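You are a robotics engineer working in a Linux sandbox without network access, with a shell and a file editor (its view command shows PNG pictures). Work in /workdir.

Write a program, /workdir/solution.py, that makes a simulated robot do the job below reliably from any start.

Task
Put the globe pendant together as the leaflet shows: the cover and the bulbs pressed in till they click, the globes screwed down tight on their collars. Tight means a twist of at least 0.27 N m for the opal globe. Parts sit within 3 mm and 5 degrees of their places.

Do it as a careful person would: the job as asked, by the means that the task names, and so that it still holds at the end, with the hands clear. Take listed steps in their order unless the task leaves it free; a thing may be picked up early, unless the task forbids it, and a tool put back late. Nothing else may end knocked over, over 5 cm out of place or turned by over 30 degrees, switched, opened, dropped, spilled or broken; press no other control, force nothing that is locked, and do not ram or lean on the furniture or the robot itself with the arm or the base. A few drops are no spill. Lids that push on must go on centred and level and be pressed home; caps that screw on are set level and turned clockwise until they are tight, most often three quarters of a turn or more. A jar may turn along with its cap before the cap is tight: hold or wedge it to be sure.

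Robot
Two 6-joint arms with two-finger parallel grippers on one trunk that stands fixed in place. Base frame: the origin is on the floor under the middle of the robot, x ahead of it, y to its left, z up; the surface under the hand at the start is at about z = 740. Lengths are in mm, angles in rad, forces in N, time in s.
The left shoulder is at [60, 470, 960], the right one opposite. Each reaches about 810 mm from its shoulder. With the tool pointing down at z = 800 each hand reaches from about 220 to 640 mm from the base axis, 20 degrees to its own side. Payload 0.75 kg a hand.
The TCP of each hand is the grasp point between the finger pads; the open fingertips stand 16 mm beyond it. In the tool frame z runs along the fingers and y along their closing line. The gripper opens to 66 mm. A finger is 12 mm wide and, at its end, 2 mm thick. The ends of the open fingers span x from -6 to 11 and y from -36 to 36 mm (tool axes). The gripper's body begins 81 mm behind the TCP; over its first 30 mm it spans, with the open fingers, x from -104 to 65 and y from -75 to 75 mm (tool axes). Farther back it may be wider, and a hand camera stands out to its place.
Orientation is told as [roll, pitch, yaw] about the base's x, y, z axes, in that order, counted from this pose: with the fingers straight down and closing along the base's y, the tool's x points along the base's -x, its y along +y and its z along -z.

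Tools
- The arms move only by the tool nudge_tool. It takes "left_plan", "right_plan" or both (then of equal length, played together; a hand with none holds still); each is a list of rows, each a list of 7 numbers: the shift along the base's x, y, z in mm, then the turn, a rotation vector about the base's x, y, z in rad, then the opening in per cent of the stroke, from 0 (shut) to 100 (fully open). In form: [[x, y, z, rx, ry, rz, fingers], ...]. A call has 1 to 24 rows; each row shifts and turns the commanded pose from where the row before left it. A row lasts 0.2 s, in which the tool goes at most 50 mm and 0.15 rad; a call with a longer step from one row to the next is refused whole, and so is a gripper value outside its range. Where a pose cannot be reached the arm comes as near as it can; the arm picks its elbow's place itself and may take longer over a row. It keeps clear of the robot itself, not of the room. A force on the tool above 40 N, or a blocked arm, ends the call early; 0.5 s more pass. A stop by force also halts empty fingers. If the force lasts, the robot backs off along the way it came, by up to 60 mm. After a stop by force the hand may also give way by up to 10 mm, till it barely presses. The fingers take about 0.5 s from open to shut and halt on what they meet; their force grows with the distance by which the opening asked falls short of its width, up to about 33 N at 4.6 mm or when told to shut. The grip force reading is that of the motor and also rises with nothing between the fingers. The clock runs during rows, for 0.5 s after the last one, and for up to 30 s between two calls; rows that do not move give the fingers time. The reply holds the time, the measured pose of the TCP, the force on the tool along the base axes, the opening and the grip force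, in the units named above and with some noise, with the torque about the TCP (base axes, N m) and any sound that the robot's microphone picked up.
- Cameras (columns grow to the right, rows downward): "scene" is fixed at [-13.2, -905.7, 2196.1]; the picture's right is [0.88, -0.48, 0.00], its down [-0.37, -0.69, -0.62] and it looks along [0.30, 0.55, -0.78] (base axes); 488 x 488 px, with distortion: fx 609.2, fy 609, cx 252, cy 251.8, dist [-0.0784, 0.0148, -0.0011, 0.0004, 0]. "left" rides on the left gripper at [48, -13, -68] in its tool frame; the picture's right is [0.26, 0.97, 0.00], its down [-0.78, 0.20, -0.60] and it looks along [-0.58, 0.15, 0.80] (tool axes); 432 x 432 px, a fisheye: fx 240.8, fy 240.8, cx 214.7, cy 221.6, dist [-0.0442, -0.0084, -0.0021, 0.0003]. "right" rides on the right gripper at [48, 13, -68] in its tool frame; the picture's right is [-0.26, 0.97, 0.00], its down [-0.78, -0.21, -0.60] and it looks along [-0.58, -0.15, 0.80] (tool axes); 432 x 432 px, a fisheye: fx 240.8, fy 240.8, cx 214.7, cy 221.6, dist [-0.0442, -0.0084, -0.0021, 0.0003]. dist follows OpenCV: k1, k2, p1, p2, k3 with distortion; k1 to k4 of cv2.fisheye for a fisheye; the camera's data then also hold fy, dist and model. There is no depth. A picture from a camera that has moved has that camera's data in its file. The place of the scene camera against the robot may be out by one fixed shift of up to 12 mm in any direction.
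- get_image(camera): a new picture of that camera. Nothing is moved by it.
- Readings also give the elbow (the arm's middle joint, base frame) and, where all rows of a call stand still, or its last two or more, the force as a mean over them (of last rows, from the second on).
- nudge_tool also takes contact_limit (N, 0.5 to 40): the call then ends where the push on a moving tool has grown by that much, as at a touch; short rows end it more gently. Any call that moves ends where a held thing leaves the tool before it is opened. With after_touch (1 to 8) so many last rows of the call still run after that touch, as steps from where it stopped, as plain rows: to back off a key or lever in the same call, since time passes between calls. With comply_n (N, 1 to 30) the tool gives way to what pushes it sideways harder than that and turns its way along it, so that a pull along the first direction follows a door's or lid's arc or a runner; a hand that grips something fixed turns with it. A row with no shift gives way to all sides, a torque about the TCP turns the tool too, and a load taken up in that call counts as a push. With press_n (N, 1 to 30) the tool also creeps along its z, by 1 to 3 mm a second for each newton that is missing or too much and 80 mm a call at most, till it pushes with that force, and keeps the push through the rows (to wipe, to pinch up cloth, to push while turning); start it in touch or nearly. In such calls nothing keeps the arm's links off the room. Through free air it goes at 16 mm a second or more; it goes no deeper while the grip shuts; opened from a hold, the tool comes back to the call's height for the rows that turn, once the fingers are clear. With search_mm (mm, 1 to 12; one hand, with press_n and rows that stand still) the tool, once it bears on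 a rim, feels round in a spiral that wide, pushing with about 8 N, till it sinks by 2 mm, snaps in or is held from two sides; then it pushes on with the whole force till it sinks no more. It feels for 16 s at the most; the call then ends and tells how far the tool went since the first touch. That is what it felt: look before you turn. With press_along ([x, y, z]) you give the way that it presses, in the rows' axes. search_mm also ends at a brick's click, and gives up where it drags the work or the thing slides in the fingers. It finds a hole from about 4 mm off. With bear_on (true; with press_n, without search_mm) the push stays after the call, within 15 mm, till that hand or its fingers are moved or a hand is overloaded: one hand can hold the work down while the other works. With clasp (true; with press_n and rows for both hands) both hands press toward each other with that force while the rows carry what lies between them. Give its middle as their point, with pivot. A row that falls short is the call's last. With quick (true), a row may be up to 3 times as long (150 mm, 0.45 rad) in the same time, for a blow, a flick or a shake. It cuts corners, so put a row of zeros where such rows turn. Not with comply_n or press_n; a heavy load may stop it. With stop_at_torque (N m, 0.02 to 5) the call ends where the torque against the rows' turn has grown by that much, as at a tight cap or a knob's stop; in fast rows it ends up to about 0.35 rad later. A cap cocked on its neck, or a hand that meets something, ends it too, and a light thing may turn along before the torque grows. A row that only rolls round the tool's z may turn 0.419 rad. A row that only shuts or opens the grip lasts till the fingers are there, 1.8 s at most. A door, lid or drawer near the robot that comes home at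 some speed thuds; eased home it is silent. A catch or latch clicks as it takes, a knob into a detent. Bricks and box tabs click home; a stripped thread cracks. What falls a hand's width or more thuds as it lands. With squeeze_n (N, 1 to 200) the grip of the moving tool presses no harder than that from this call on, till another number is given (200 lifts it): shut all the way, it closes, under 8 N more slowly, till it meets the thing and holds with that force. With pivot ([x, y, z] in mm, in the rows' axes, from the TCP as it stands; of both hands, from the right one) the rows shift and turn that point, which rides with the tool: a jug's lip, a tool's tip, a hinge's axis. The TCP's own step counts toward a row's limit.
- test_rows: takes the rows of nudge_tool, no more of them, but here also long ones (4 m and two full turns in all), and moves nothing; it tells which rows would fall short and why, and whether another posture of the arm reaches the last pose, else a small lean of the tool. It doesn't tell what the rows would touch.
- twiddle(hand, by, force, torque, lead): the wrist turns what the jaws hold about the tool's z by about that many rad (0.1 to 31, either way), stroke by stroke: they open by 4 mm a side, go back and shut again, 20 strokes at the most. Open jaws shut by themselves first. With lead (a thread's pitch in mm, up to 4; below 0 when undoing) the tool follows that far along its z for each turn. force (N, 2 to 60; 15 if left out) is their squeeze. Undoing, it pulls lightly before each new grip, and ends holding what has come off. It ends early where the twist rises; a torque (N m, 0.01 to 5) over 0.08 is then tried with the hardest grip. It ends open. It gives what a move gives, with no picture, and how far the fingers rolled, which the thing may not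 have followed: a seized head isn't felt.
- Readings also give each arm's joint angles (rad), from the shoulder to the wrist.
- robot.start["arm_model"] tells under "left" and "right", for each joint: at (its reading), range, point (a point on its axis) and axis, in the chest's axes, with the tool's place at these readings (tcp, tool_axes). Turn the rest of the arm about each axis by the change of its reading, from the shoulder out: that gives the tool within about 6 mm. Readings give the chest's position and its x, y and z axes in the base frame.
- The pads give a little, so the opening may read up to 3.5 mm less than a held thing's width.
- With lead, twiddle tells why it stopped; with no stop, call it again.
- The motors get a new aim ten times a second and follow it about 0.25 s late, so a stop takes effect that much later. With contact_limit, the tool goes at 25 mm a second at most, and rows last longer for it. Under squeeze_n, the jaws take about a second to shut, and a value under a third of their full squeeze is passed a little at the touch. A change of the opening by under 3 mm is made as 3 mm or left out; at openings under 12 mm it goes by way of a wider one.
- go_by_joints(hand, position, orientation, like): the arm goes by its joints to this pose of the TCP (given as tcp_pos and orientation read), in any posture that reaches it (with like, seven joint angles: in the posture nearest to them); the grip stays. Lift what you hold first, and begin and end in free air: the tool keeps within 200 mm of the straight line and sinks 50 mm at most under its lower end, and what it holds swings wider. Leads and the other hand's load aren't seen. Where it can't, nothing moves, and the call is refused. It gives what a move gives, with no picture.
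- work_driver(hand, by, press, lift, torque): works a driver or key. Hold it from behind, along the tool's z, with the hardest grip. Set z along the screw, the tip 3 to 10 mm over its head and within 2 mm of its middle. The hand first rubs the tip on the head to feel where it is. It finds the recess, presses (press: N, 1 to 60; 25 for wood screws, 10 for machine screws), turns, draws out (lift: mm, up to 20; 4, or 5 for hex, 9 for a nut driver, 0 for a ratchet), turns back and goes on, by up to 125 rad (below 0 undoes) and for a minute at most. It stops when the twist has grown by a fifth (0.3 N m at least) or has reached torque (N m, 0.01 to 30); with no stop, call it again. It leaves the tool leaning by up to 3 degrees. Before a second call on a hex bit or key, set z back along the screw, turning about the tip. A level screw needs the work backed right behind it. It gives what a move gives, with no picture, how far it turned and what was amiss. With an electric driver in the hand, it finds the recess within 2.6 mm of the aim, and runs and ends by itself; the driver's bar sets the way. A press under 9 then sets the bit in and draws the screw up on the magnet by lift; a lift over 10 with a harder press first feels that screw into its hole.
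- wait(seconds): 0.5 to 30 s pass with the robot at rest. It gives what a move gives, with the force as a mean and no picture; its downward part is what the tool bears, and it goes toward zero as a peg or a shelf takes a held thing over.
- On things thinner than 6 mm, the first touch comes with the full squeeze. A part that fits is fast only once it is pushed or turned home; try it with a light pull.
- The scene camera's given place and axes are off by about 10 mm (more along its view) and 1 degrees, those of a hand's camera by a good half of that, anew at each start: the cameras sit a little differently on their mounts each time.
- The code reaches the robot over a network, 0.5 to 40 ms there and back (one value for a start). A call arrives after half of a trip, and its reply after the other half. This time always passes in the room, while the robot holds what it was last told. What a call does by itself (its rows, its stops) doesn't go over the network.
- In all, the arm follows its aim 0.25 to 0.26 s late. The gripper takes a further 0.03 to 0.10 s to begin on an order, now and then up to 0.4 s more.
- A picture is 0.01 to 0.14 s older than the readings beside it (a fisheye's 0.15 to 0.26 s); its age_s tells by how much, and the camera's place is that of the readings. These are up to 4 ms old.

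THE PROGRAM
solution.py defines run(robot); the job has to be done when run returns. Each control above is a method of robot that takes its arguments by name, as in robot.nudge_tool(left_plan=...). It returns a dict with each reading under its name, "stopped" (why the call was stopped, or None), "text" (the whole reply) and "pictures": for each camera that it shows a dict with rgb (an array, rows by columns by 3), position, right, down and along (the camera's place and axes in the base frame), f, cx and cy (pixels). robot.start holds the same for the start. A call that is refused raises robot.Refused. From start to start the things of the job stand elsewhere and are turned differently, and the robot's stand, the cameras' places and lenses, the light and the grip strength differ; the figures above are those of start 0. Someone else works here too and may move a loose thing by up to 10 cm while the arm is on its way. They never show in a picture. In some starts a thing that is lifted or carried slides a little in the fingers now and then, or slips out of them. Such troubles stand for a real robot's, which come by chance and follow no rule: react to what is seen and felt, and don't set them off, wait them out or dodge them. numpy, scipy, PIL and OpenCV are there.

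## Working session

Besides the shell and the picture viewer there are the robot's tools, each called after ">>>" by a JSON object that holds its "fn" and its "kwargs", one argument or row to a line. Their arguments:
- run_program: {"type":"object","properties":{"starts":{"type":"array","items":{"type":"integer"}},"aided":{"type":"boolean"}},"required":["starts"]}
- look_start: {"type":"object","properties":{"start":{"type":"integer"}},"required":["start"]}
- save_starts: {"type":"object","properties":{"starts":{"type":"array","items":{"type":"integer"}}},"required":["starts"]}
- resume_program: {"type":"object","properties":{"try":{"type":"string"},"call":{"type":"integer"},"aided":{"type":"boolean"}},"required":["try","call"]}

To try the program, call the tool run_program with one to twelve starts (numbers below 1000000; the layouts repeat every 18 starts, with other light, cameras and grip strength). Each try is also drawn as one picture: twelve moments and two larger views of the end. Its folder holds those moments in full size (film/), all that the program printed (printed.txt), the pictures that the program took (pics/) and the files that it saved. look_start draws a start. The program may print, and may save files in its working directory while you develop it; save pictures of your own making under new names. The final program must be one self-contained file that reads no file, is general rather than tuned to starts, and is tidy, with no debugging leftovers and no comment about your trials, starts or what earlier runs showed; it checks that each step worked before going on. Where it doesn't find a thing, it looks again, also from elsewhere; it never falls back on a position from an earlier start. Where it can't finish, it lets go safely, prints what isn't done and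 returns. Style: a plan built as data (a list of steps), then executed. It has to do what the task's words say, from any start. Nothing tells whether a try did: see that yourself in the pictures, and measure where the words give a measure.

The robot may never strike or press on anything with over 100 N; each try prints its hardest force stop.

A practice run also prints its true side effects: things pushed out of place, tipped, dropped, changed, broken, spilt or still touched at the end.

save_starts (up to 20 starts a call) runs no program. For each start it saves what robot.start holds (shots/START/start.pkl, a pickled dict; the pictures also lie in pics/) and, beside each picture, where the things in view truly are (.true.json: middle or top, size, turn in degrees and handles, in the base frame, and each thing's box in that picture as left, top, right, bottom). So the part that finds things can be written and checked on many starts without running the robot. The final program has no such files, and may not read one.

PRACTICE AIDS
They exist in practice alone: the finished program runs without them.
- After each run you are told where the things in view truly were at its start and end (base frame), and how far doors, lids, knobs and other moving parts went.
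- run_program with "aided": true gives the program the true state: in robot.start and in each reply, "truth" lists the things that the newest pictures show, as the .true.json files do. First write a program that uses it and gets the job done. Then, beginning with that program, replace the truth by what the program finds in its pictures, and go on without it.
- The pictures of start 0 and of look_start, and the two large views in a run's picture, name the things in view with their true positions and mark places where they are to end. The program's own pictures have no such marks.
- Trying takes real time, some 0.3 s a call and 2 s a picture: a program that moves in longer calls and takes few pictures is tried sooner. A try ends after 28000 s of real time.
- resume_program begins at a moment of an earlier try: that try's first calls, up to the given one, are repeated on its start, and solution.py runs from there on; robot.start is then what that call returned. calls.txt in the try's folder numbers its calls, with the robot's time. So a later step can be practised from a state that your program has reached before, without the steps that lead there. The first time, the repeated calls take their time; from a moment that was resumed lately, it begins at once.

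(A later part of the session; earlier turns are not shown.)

```bash
cd /workdir && ls && wc -l src/* && cat src/a_geo.py src/b_things.py src/c_view.py src/d_arm.py
```

```text
build.py
cal.pkl
ed.py
exp
fr.py
lib.py
mont.py
mounts.pkl
o1
o2
obs.pkl
par.sh
pics
runs
shots
solution.py
src
src_bak1
src_old
start0
t.py
t0.py
t1.py
t10.py
t11.py
t12.py
t2.py
t3.py
t4.py
t5.py
t6.py
t7.py
t8.py
t9.py
ta.py
th.py
tp.py
trace.py
truth.pkl
v
   169 src/a_geo.py
   253 src/b_things.py
   156 src/c_view.py
   174 src/d_arm.py
   130 src/e_find.py
   181 src/f_world.py
    68 src/g_close.py
   283 src/h_plan.py
   202 src/i_bench.py
   306 src/j_job.py
    68 src/z_dev.py
  1990 total
"""Puts the globe pendant together: the cover, then four collars, four bulbs and four globes.

The hand cameras first survey the table and calibrate both arms. Each step of PLAN then fetches a part, by way of
a free place on the table if it has to be stood up or passed to the other hand, fits it and checks the result.
Lengths are in mm and angles in rad; a pose is a 4 x 4 matrix.
"""
from collections import namedtuple
from copy import copy
from dataclasses import dataclass
from functools import cache
from itertools import product

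import cv2
import numpy as np
from scipy.optimize import least_squares, lsq_linear
from scipy.spatial.transform import Rotation

HANDS = ("left", "right")
SIDE = {"left": 1.0, "right": -1.0}
UP = np.array([0.0, 0.0, 1.0])
DEG = np.pi / 180


class Setback(Exception):
    """Something did not work; the table is looked at anew before the step is tried again."""


# ---------------------------------------------------------------------------------------------------- geometry

def norm(v):
    return np.linalg.norm(v, axis=-1)


def unit(v):
    return np.asarray(v, float) / np.maximum(norm(v), 1e-12)[..., None]


def wrap(angle, period=2 * np.pi):
    return (angle + period / 2) % period - period / 2


def ramp(x, low, high):
    return np.clip((x - low) / (high - low), 0, 1)


def bearing(v):
    return np.arctan2(v[1], v[0])


def turn(vector):
    return cv2.Rodrigues(np.array(vector, float))[0]


def turn_of(matrix):
    return Rotation.from_matrix(matrix[:3, :3]).as_rotvec()


def rot(axis, angle):
    """Turns about the x (0), y (1) or z (2) axis, for one angle or an array of them."""
    m = np.zeros(np.shape(angle) + (3, 3))
    i, j = (axis + 1) % 3, (axis + 2) % 3
    m[..., axis, axis] = 1
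    m[..., i, i] = m[..., j, j] = np.cos(angle)
    m[..., j, i], m[..., i, j] = np.sin(angle), -np.sin(angle)
    return m


def frame(position=(0, 0, 0), axes=np.eye(3)):
    pose = np.zeros(np.broadcast_shapes(np.shape(position)[:-1], np.shape(axes)[:-2]) + (4, 4))
    pose[..., :3, :3], pose[..., :3, 3], pose[..., 3, 3] = axes, position, 1
    return pose


def inverse(pose):
    return np.linalg.inv(pose)


def apply(pose, points):
    points = np.asarray(points, float)
    moved = np.atleast_2d(points) @ np.swapaxes(pose[..., :3, :3], -1, -2) + pose[..., None, :3, 3]
    return moved if points.ndim > 1 else moved[..., 0, :]


def shifted(pose, by):
    return frame(pose[..., :3, 3] + by, pose[..., :3, :3])


def varied(pose, change):
    """A pose shifted by the first three numbers and turned about its own origin by the last three."""
    return frame(pose[:3, 3] + change[:3], turn(change[3:6]) @ pose[:3, :3])


def pinned(place, axes, point):
    """The pose with these axes whose own point lies at the place."""
    return frame(place - axes @ np.asarray(point, float), axes)


def between(a, b, share):
    return varied(a, share * np.r_[(b - a)[:3, 3], turn_of(b @ inverse(a))])


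def apart(a, b):
    """The way between two poses in mm, counting a turn as the shift that takes as long."""
    return max(norm((b - a)[:3, 3]), 310 * norm(turn_of(b @ inverse(a))))


def tilt(pose):
    return np.arccos(np.clip(pose[2, 2], -1, 1))


def swing(start, end):
    """The least turn that takes one direction into another."""
    return turn(unit(np.cross(start, end)) * np.arccos(np.clip(start @ end, -1, 1)))


def square_to(axis):
    """Two unit vectors that make a right-handed set with the axis."""
    u = unit(np.cross(axis, [1.0, 0, 0] if abs(axis[0]) < 0.9 else [0, 1.0, 0]))
    return u, np.cross(axis, u)


def axes_along(axis):
    return np.column_stack([*square_to(axis), axis])


def tool_axes(heading, lean=0.0):
    """Fingers down and closing level, leaning out toward the heading, with the camera behind them."""
    return rot(2, heading) @ rot(1, np.pi - lean)


class Chain:
    """The six joints of one arm: waist, shoulder, elbow, forearm roll, wrist bend, wrist roll."""
    UPPER, KINK, FORE, HAND = 305.85, 0.19595, 300.0, 199.74
    TOOL = np.array([[0.0, 0, 1], [0, 1, 0], [-1, 0, 0]])
    LOW = np.array([-2.4, -1.7, 0.3, -2.3, 0.2, -2.85])
    HIGH = np.array([2.4, 1.217, 3.0, 2.3, 1.95, 2.85])

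    def __init__(self, shoulder):
        self.shoulder = np.array(shoulder, float)

    def links(self, q):
        """Elbow, wrist, the joints' axes and the tool's pose."""
        q = np.moveaxis(q, -1, 0)
        waist = rot(2, q[0])
        elbow = self.shoulder + self.UPPER * (waist @ rot(1, q[1] + self.KINK))[..., 2]
        fore = waist @ rot(1, q[1] + q[2] - np.pi / 2) @ rot(0, q[3])
        wrist = elbow + self.FORE * fore[..., 0]
        hand = fore @ rot(1, q[4]) @ rot(0, q[5])
        axes = np.stack([waist[..., 2], waist[..., 1], waist[..., 1], fore[..., 0], fore[..., 1], hand[..., 0]], -2)
        return elbow, wrist, axes, frame(wrist + self.HAND * hand[..., 0], hand @ self.TOOL)

    def pose(self, q):
        return self.links(q)[3]

    def joints(self, pose):
        """The elbow-up joint angles for poses of the tool; beyond its reach the arm is stretched toward them."""
        d = pose[..., :3, 3] - self.HAND * pose[..., :3, 2] - self.shoulder
        a, b = self.UPPER, self.FORE
        span = np.clip(norm(d), 100, a + b - 0.3)
        slope = np.arctan2(norm(d[..., :2]), d[..., 2])
        upper = slope - np.arccos((a * a + span * span - b * b) / (2 * a * span))
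        fore = slope + np.arccos((b * b + span * span - a * a) / (2 * b * span))
        waist = np.arctan2(d[..., 1], d[..., 0])
        m = rot(1, np.pi / 2 - fore) @ rot(2, -waist) @ pose[..., :3, :3] @ self.TOOL.T
        return np.stack([waist, upper - self.KINK, fore - upper + self.KINK, np.arctan2(m[..., 1, 0], -m[..., 2, 0]),
                         np.arccos(np.clip(m[..., 0, 0], -1, 1)), np.arctan2(m[..., 0, 1], m[..., 0, 2])], -1)

    def within(self, q):
        return np.all((q > self.LOW) & (q < self.HIGH), -1)
# ------------------------------------------------------------------------------------------- shapes of things

TABLE = 740.0
SOCKETS = np.array([[-150.0, 0, 92], [150, 0, 92], [-60, 0, 127], [60, 0, 127]])
CHIPS = (2.6, 7.6, 12.6)


def block(length, width, low, high):
    return [0, 0, (low + high) / 2, length / 2, width / 2, (high - low) / 2, 0, 0]


def drum(radius, low, high, x=0, y=0):
    return [x, y, (low + high) / 2, 0, 0, (high - low) / 2, radius, 0]


def ball(radius):
    return [0, 0, 0, 0, 0, 0, 0, radius]


SOLIDS = {
    "canopy": [block(380, 100, 0, 16), block(38, 28, 16, 30)]
    + [solid for x, _, z in SOCKETS
       for solid in (drum(4.5, 16, z - 39, x), drum(14.5, z - 39, z - 17, x), drum(10.3, z - 17, z, x))],
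    "robot": [block(356, 1120, 0, 818)] + [[0, y, 0, 164, 142, 862, 0, 0] for y in (-470, 470)],
    "globe holder": [block(170, 170, 0, 14)] + [drum(7, 14, 24, x, y) for x, y in product((-45, 45), repeat=2)],
    "bulb holder": [block(180, 50, 0, 20)],
    "cover": [block(46, 36, -10, 10)],
    "collar": [drum(21, -4.5, 4.5)],
    "bulb": [block(11, 4, -21, -13), drum(7.5, -13, 21)],
    "globe": [ball(30), drum(15, -34, -24)],
}
FOOT = {"cover": 10.0, "collar": 4.5, "bulb": 21.0, "globe": 34.0}
WIDTHS = {"cover": (46, 36, 20), "collar": (42,), "bulb": (15,), "globe": (60,)}


@dataclass(eq=False)
class Thing:
    kind: str
    pose: np.ndarray
    sure: float = 1.0
    inspected: bool = False
    parkings: int = 0

    @property
    def place(self):
        return self.pose[:3, 3]

    @property
    def axis(self):
        return self.pose[:3, 2]


class Solids:
    """The room that some things take up."""

    def __init__(self, things):
        self.sizes = np.array([solid[3:] for t in things for solid in SOLIDS[t.kind]], np.float32).reshape(-1, 5)
        self.frames = np.array([inverse(t.pose @ frame(solid[:3])) for t in things for solid in SOLIDS[t.kind]],
                               np.float32).reshape(-1, 4, 4)

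    def gaps(self, points, chosen=slice(None)):
        sizes, frames = self.sizes[chosen].T[..., None], self.frames[chosen]
        x, y, z = np.abs(np.swapaxes(frames[:, :3, :3] @ np.float32(points.T) + frames[:, :3, 3:], 0, 1)) - sizes[:3]
        side = np.hypot(np.maximum(x, 0), np.maximum(y, 0)) + np.minimum(np.maximum(x, y), 0) - sizes[3]
        return np.hypot(np.maximum(side, 0), np.maximum(z, 0)) + np.minimum(np.maximum(side, z), 0) - sizes[4]

    def gap(self, points, most=70.0):
        """How far each point is from the nearest solid; below zero inside one."""
        flat = np.reshape(points, (-1, 3))
        middle = (flat.min(0) + flat.max(0)) / 2
        near = self.gaps(middle[None])[:, 0] < norm(flat - middle).max() + most
        return self.gaps(flat, near).min(0, initial=most).reshape(np.shape(points)[:-1])

    def hides(self, points, eye, margin=-0.25):
        way, gone, hidden = unit(eye - points), np.full(len(points), 2.0), np.zeros(len(points), bool)
        for _ in range(12):
            gap = self.gap(points + way * np.minimum(gone, norm(eye - points))[:, None], 25)
            hidden |= gap < margin
            gone += np.maximum(gap, 0) + 2.5
        return hidden


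# An outline is a list of (curve, material) pairs: seen from the eye, the material lies on the curve's left.

def arc(centre, u, v, radius, first=0.0, last=2 * np.pi, count=12):
    angles = first + (last - first) * (np.arange(count)[:, None] + 0.5) / count
    return centre + radius * (np.cos(angles) * u + np.sin(angles) * v)


def line(a, b, count=8):
    return np.linspace(a, b, count + 2)[1:-1]


def facing(eye):
    """Level unit vectors: the one toward the eye and the one that it sees pointing right."""
    u = unit(eye * [1, 1, 0])
    return u, np.cross(UP, u)


def flanks(eye, radius, low, high, material, count=6, centre=np.zeros(3)):
    u, v = facing(eye - centre)
    near = min(radius / norm((eye - centre)[:2]), 1)
    right, left = (centre + radius * (near * u + side * np.sqrt(1 - near * near) * v) for side in (1, -1))
    return [(line(right + low * UP, right + high * UP, count), material),
            (line(left + high * UP, left + low * UP, count), material)]


def oblong(centre, length, width, material, counts=(10, 8)):
    corners = centre + np.array([[-1, -1, 0], [1, -1, 0], [1, 1, 0], [-1, 1, 0]]) * [length / 2, width / 2, 0]
    return [(line(corners[k], corners[(k + 1) % 4], counts[k % 2]), material) for k in range(4)]


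def box_outline(eye, solid, top, side, ridge=None, count=10):
    """A box's rim and, from low down, the ridges where its top meets its sides; each has its own material."""
    centre, half, curves = np.array(solid[:3]), np.array(solid[3:6]), []
    faces = [(normal, normal @ unit(eye - centre - normal * half)) for normal in (*np.eye(3), *-np.eye(3))]
    for (front, front_shown), (back, back_shown) in product(faces, faces):
        middle, along = centre + (front + back) * half, np.cross(front, back) * half
        if front @ back == 0 and front_shown > 0 >= back_shown:
            curves.append((line(middle - along, middle + along, count), top if middle[2] > centre[2] else side))
        elif ridge and front[2] > 0 == back[2] and front_shown > 0 and back_shown > 0.5:
            curves.append((line(middle - along, middle + along, count), ridge))
    return curves


def drum_outline(eye, radius, low, high, material, counts):
    """The two flanks, the bottom and the top."""
    top = (1.7, 4.58) if eye[2] > high else (1.44, -1.44)
    bottom = (-1.44, 1.44) if eye[2] > low else (4.58, 1.7)
    return flanks(eye, radius, low, high, material, counts[0]) + [
        (arc(z * UP, *facing(eye), radius, *span, counts[1]), material) for z, span in ((low, bottom), (high, top))]


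def rim(eye, centre, radii, count):
    """The edge of a ball, which may be flattened, from its right over its top."""
    eye = (eye - centre) / radii
    toward, right, sine = unit(eye), facing(eye)[1], min(1 / norm(eye), 0.99)
    return centre + radii * arc(sine * toward, right, np.cross(toward, right), np.sqrt(1 - sine ** 2), count=count)


def canopy_outline(eye):
    curves = oblong(16 * UP, 378.5, 98.5, "shine", (40, 12))
    curves += box_outline(eye, block(37.6, 27.6, 16, 29.8), "white", "sooty")
    for top in SOCKETS:
        u, v = facing(eye - top)
        curves += flanks(eye, 10.2, -14, -1, "white", 8, top) + flanks(eye, 14, -39, -17, "brass", 10, top)
        curves += oblong(top, 13, 5.8, "dark", (8, 3)) + flanks(eye, 4, 22 - top[2], 50 - top[2], "warm", 5, top)
        curves += [(arc(top, u, v, 9.3, 2.2, 4.2, 8), "white"), (arc(top - 17 * UP, u, v, 10.2, -1, 1, 8), "white")]
    return curves


def cover_outline(eye):
    return box_outline(eye, SOLIDS["cover"][0], "sooty" if unit(eye)[2] > 0.42 else "white", "dark", "shine")


def collar_outline(eye):
    u, v = facing(eye)
    return [(arc(4.5 * UP, u, v, 21, count=48), "shine"), (arc(4.5 * UP, u, -v, 11.1, count=28), "shine")]


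def bulb_outline(eye):
    return drum_outline(eye, 7.5, -13, 17, "pale", (14, 10))[:3] + [(rim(eye, 17 * UP, (7.5, 7.5, 4), 24)[:12], "pale")]


def globe_outline(eye):
    return [(rim(eye, 0, 30, 60), "white")]


def band_outline(eye):
    """A collar's outer side, which stands out even where its top looks like the canopy behind it."""
    u, v = facing(eye)
    return [(arc(4.5 * UP, u, v, 21, -1.3, 1.3, 24), "shine"), (arc(-4.5 * UP, u, v, 21, -1.2, 1.2, 24), "sooty"),
            (arc(4.5 * UP, u, v, 21, 1.3, 5, 16), "shine")]


def chips_outline(eye):
    """A bulb with the edge of its white band, those of its chips that face the eye, and what shows of its base."""
    curves = bulb_outline(eye) + [(arc(-1.3 * UP, *facing(eye), 7.5, -1.1, 1.1, 10), "warm")]
    for out, z in product(rot(2, np.arange(4) * np.pi / 2)[:, 0], CHIPS):
        if out @ unit(eye - 7.7 * out) > 0.35:
            chip = frame(7.7 * out + z * UP, np.column_stack([np.cross(UP, out), UP, out]))
            curves += [(apply(chip, curve), material) for curve, material in oblong(0, 3.8, 3.5, "warm", (2, 2))[1::2]]
    for curve, material in box_outline(eye, SOLIDS["bulb"][0], "plain", "plain", count=6):
        rays = eye - curve
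        shown = (norm((curve + rays * (-13 - curve[:, 2:]) / rays[:, 2:])[:, :2]) > 8.5) | (eye[2] < -13)
        if (shown := shown & (curve[:, 2] < -13.5)).sum() > 1:
            curves.append((curve[shown], material))
    return curves


def beside_globe(points, eye):
    """Which points a globe at the origin does not hide."""
< truncated lines 416-533 >
...on(z, self.width, side, 5)], mount)
            cv2.fillConvexPoly(clear, cv2.convexHull(np.int32(np.round(corners))), 0)
        self.clear = np.float32(cv2.erode(clear, np.ones((3, 3), np.uint8), borderValue=0))

    def spread(self, angle):
        """How far from the picture's middle, in focal lengths, a ray at this angle lands."""
        return angle * np.polyval(self.bend, angle * angle)

    def project(self, points, pose=None):
        pose = self.pose if pose is None else pose
        p = (np.asarray(points, float) - pose[:3, 3]) @ pose[:3, :3]
        off = np.maximum(np.hypot(p[..., 0], p[..., 1]), 1e-9)
        angle = np.minimum(np.arctan2(off, p[..., 2]), 1.6)
        return self.middle + self.focal * p[..., :2] * (self.spread(angle) / off)[..., None]

    def at_height(self, pixel, z):
        p = (pixel - self.middle) / self.focal
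        angles = np.linspace(0, 1.5, 300)
        angle = np.interp(norm(p), self.spread(angles), angles)
        ray = self.pose[:3, :3] @ np.r_[unit(p) * np.sin(angle), np.cos(angle)]
        return self.eye + ray * (z - self.eye[2]) / min(ray[2], -1e-3)

    @staticmethod
    def sample(image, pixels):
        p = np.float32(pixels)
        flat = p.reshape(-1, p.shape[-2] if p.ndim > 1 else 1, 2)
        return cv2.remap(image, flat, None, cv2.INTER_LINEAR).reshape(p.shape[:-1] + image.shape[2:])

    def shows(self, material, points):
        return self.sample(self.maps[material], self.project(points))

    def sees(self, points):
        return self.sample(self.clear, self.project(points)) > 0.99


class Fit:
    """The pose of an outline, fitted to the edges in pictures along with how far bright edges spill over.

    doubt is how far the pose may be from the guess (three shifts, three turns), reaches how many pixels wide each
    round looks for edges. seen is the share of the outline that is in view, support the share of that on an edge.
    """
    STEP = 0.5

    def __init__(self, views, outline, guess, doubt, reaches=(6, 3, 2), solids=None):
        self.outline, self.solids, self.pose = outline, solids, guess
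        self.views = views  # dev
        leash, change = np.maximum(np.r_[doubt, 0.25], 1e-5) ** -2.0, np.zeros(7)
        for reach in reaches:
            self.marks = []  # dev
            rows = [self.search(view, reach) for view in views]
            miss, slopes, strength, shown = (np.concatenate(column) for column in zip(*rows))
            change[6] = 0
            for width in np.geomspace(reach, max(0.6, reach / 4), 6):
                weight = strength / (1 + (miss / width) ** 2) ** 2
                firmness = slopes.T @ (slopes * weight[:, None]) + np.diag(leash)
                step = -np.linalg.solve(firmness, slopes.T @ (weight * miss) + leash * change)
                change, miss = change + step, miss + slopes @ step
            self.pose = varied(guess, change)
        self.place = self.pose[:3, 3]
        self.hits = int(np.sum((np.abs(miss) < 1.0) & (strength > 0.25)))
        self.seen = float(shown.mean())
        self.support = self.hits / max(shown.sum(), 1)
        self.sure = self.hits / (shown.sum() + 25)
        self.equations = np.column_stack([slopes[:, 6], slopes[:, :6], miss - change[6] * slopes[:, 6]])
        self.equations *= np.sqrt(weight)[:, None]
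        self.state, self.miss, self.firmness, self.bloom = shown * 1 + ((np.abs(miss) < 1.0) & (strength > 0.25)), miss, firmness, change[6]  # dev

    def search(self, view, reach):
        """For each point of the outline: how far it is off its edge, how that varies with the pose, the edge's
        strength, and whether it is in view."""
        curves = self.outline(apply(inverse(self.pose), view.eye))
        points = apply(self.pose, np.concatenate([curve for curve, _ in curves]))
        onward = np.concatenate([np.gradient(curve, axis=0) for curve, _ in curves]) @ self.pose[:3, :3].T
        materials = np.repeat([material for _, material in curves], [len(curve) for curve, _ in curves])
        pixels = view.project(points)
        self.marks.append(pixels)  # dev
        normals = unit((view.project(points + 0.01 * onward) - pixels)[:, ::-1] * [-1, 1])
        motions = np.array([*(np.broadcast_to(e, points.shape) for e in np.eye(3)),
                            *(np.cross(e, points - self.pose[:3, 3]) for e in np.eye(3))])
        slopes = np.sum((view.project(points + 1e-4 * motions) - pixels) * normals, 2) / 1e-4
        offsets = np.arange(-reach - 2.5, reach + 2.51, self.STEP)
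        grid = pixels[:, None] + offsets[:, None] * normals[:, None]
        colour, clear = view.sample(view.colour, grid) ** 2.2, view.sample(view.clear, grid) > 0.99
        inside = np.zeros(grid.shape[:2])
        for material in set(materials):
            inside[materials == material] = view.sample(view.maps[material], grid[materials == material])
        edge = norm(colour[:, 5:-3] - colour[:, 3:-5]) + 0.5 * norm(colour[:, 6:-2] - colour[:, 2:-6])
        contrast = edge / 2.2 / (colour[:, 4:-4].mean(2) + 0.01) ** 0.55
        proper = ramp(inside[:, :-8] - inside[:, 8:], -view.leniency, 0.35) * clear[:, :-8] * clear[:, 8:]
        score = (np.sqrt(contrast) * proper * np.exp(-0.5 * (offsets[4:-4] / (1.2 * reach)) ** 2))[:, 1:-1]
        score *= (edge[:, 1:-1] >= edge[:, :-2]) & (edge[:, 1:-1] > edge[:, 2:])
        n, k = np.arange(len(points)), score.argmax(1) + 1
        before, peak, after = edge[n, k - 1], edge[n, k], edge[n, k + 1]
        fine = np.clip(0.5 * (after - before) / np.maximum(2 * peak - before - after, 1e-6), -0.5, 0.5)
        shown = clear[:, len(offsets) // 2 - 4] & clear[:, len(offsets) // 2 + 4]
        if self.solids and shown.any():
            shown[shown] = ~self.solids(self.pose).hides(points[shown], view.eye)
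        strength = ramp(contrast[n, k], 0.04, 0.25) * proper[n, k] * (score[n, k - 1] > 0) * shown
        spill = np.tanh(2 * np.log((colour[n, k].mean(1) + 0.01) / (colour[n, k + 8].mean(1) + 0.01)))
        return -(offsets[k + 4] + fine * self.STEP), np.column_stack([*slopes, spill]), strength, shown
# -------------------------------------------------------------------------------------------------------- arms

STROKE = 66.0
TIP = np.array([3.0, 0, 10])
MOUNTS = {"left": frame([47.7, -12.7, -67.2], turn([-0.5438, -0.4183, 1.2641])),
          "right": frame([47.7, 12.7, -67.2], turn([-0.4485, -0.5822, 1.7592]))}


class Arm:
    """One arm, driven by where its tool truly is.

    errors holds the joints' offsets, the shoulder's shift, and the camera's shift and turn on its mount.
    Each joint's command leads the joint by its lag (friction holds it back by up to its play), by its sag under
    the arm's weight, and by the strain with which it exerts a load.
    """
    STIFFNESS = np.array([43, 265, 227, 78, 37, 10.4])
    PLAY = np.array([2.5, 11.5, 7.0, 3.0, 2.5, 2.5]) / 1000

    def __init__(self, robot, hand):
        self.robot, self.hand, self.side = robot, hand, SIDE[hand]
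        self.chain = Chain(np.add(robot.start["chest position"], robot.start["arm_model"][hand]["point"][1]))
        self.table_colour = table_colour(robot.start["pictures"][hand])
        self.errors = np.zeros(15)
        self.lag, self.strain = np.zeros(6), np.zeros(6)
        self.opening, self.held, self.way_out, self.heard = STROKE, None, [], ""
        self.read(robot.start)

    def read(self, reply):
        axes = Rotation.from_euler("xyz", reply[self.hand + "_orientation"]).as_matrix() @ tool_axes(0)
        coarse = np.delete(reply[self.hand + "_joint angles"], 2) * [-self.side, 1, 1, -self.side, 1, -self.side]
        fine = self.chain.joints(frame(reply[self.hand + "_tcp_pos"], axes))
        self.q = fine if np.abs(fine - coarse).max() < 0.1 else coarse
        self.width = reply[self.hand + "_width"]
        self.force = np.array(reply[self.hand + "_force"])  # dev
        self.moment = np.array(reply[self.hand + "_moment"])

    def call(self, name, **arguments):
        try:
            return getattr(self.robot, name)(**arguments)
        except self.robot.Refused as refusal:
            raise Setback(f"{name} was refused: {refusal}") from refusal

    def look(self):
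        self.read(self.call("wait", seconds=0.5))
        return View(self.call("get_image", camera=self.hand)["pictures"][self.hand], self)

    def pose_at(self, q, errors=None):
        errors = self.errors if errors is None else errors
        return shifted(self.chain.pose(q + errors[:6]), errors[6:9])

    def mount(self):
        return varied(MOUNTS[self.hand], self.errors[9:])

    @property
    def pose(self):
        return self.pose_at(self.q)

    def joints(self, pose):
        return self.chain.joints(shifted(pose, -self.errors[6:9])) - self.errors[:6]

    def jacobian(self, q, point):
        """How a point of the tool shifts, and the tool turns, with each joint."""
        elbow, wrist, axes, tool = self.chain.links(q + self.errors[:6])
        pivots = np.array([self.chain.shoulder, self.chain.shoulder, elbow, wrist, wrist, wrist])
        return np.vstack([np.cross(axes, apply(tool, point) - pivots).T, axes.T])

    def bend(self, q, force, point):
        """How far the commands must lead the soft joints to exert a force at a point of the tool."""
        return self.jacobian(q, point)[:3].T @ force / 1000 / self.STIFFNESS

    def sag(self, q):
        elbow = -5 * Chain.UPPER * np.sin(q[1] + Chain.KINK) * np.eye(6)[1] / 1000 / self.STIFFNESS
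        return elbow + self.bend(q, 9.6 * UP, [0, 0, 13.5 - Chain.HAND])

    def nudge(self, rows, **options):
        reply = self.call("nudge_tool", **{self.hand + "_plan": [[*row, 100 * self.opening / STROKE] for row in rows]},
                          **options)
        self.read(reply)
        self.heard += str(reply.get("heard") or "")
        if reply.get("heard"): note("HEARD", reply["heard"])  # dev
        if reply["stopped"]:
            self.lag, self.strain = np.zeros(6), np.zeros(6)
            raise Setback(f"the {self.hand} arm was stopped: {reply['stopped']}")

    def follow(self, path, speed=190.0, force=np.zeros(3), point=TIP):
        """Go through joint angles that lie close together, easing in and out; end with a force on the point."""
        path = np.array([self.q, *path])
        poses = self.chain.pose(path)
        legs = [max(apart(a, b), 1e-6) for a, b in zip(poses, poses[1:])]
        way = np.r_[0, np.cumsum(np.maximum(legs, 130 * np.abs(np.diff(path, axis=0)).max(1)))]
        strain = self.bend(path[-1], force, point)
        winding = apart(*self.chain.pose(self.q + [self.strain, strain]))
        strides = np.zeros(0)
        while strides.sum() < way[-1] + 0.5 * winding:
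            k = np.arange(len(strides) + 1)
            strides = np.minimum(0.2 * speed, np.minimum(10 + 12 * k, 3 + 8 * k[::-1] ** 1.5))
        shares = np.r_[0, np.cumsum(strides)] / strides.sum()
        steps = np.stack([np.interp(shares * way[-1], way, joint) for joint in path.T], 1)
        aims = [self.q + self.sag(self.q) + self.lag * self.PLAY + self.strain]
        for before, step, share in zip(steps, steps[1:], shares[1:]):
            self.lag = np.where(np.abs(step - before) > 0.0004, np.sign(step - before), self.lag)
            aims.append(step + self.sag(step) + self.lag * self.PLAY + (1 - share) * self.strain + share * strain)
        poses = self.chain.pose(np.array(aims))
        rows = [[*(b - a)[:3, 3], *turn_of(b @ inverse(a))] for a, b in zip(poses, poses[1:])]
        for part in np.array_split(rows, -(-len(rows) // 24)):
            self.nudge(part.tolist())
        self.strain = strain + (path[-1] - self.q) * force.any()

    def track(self, *poses):
        """Joint angles along straight lines through poses of the tool."""
        steps = []
        for a, b in zip(poses, poses[1:]):
            count = int(apart(a, b) / 10) + 1
            steps += [between(a, b, (k + 1) / count) for k in range(count)]
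        return self.joints(np.array(steps))

    def glide(self, *poses, **manner):
        return self.follow(self.track(self.pose, *poses), **manner)

    def miss(self, goal, point=TIP):
        return np.r_[apply(goal, point) - apply(self.pose, point), turn_of(goal @ inverse(self.pose))]

    def creep(self, across, drop, point):
        """Take a short step without turning, with the waist's play taken up; tell by how much it fell short."""
        q, step = self.q, np.r_[across, -drop]
        waist, lag = self.jacobian(q, [0, 0, -Chain.HAND])[:3, 0], self.lag[0]
        way = np.sign(step @ waist) if abs(step @ unit(waist)) > 0.28 else lag
        self.nudge([[*(step + 0.8 * self.PLAY[0] * (way - lag) * waist), 0, 0, 0]])
        self.lag = np.r_[way, np.where(np.abs(self.q - q) > 0.004, np.sign(self.q - q), self.lag)[1:]]
        return step + self.miss(self.pose_at(q), point)[:3]

    def give(self, point):
        """How far the tool yields to a load of one newton."""
        return self.jacobian(self.q, point)[2] @ self.bend(self.q, UP, point)

    def wind(self, short, point):
        """Reckon as strain what the hand has fallen short by, beyond what friction explains."""
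        beyond = short * max(1 - 1.5 * self.give(point) / max(norm(short), 1e-6), 0)
        self.strain = self.strain + self.joints(shifted(self.pose, beyond)) - self.joints(self.pose)

    def settle(self, goal, point=TIP, across=0.5, height=1.5):
        """Creep down onto a pose from a little above it."""
        short = np.zeros(3)
        for _ in range(14):
            miss = self.miss(goal, point)
            if norm(miss[:2]) < across and -height < miss[2] < 1.5 * height:
                break
            short += self.creep(0.7 * np.clip(miss[:2], -5, 5), np.clip(-miss[2], -2, 3.5), point)
            if norm(short) > 6 + 6 * self.give(point):
                self.wind(short, point)
                break
        mark("settle", _, self.miss(goal, point), across, self.q, short)  # dev

    def lower(self, goal, point, force):
        """Go straight down to a pose's height, or till held up with about this force; tell how far is left."""
        short = np.zeros(3)
        while (left := -self.miss(goal, point)[2]) > 0.8 and -short[2] < (force + 1.5) * self.give(point):
            short += self.creep((0, 0), min(left + 1, 2 * self.give(point)), point) * UP
            note("   lower", self.miss(goal, point)[:3], self.force)  # dev
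        self.wind(short * (short[2] < 0), point)
        return left

    def relax(self):
        if self.strain.any():
            self.glide(self.pose, speed=50)

    def grip(self, opening):
        self.opening = float(np.clip(opening, 0, STROKE))
        self.nudge([[0] * 6])

    def feel_about(self, reach):
        """Rub what is held round on a rim till it sinks in."""
        self.nudge([[0] * 6] * 2, press_n=8, search_mm=reach, press_along=[0, 0, -1])
        self.lag, self.strain = np.zeros(6), self.bend(self.q, -8 * UP, TIP)
```

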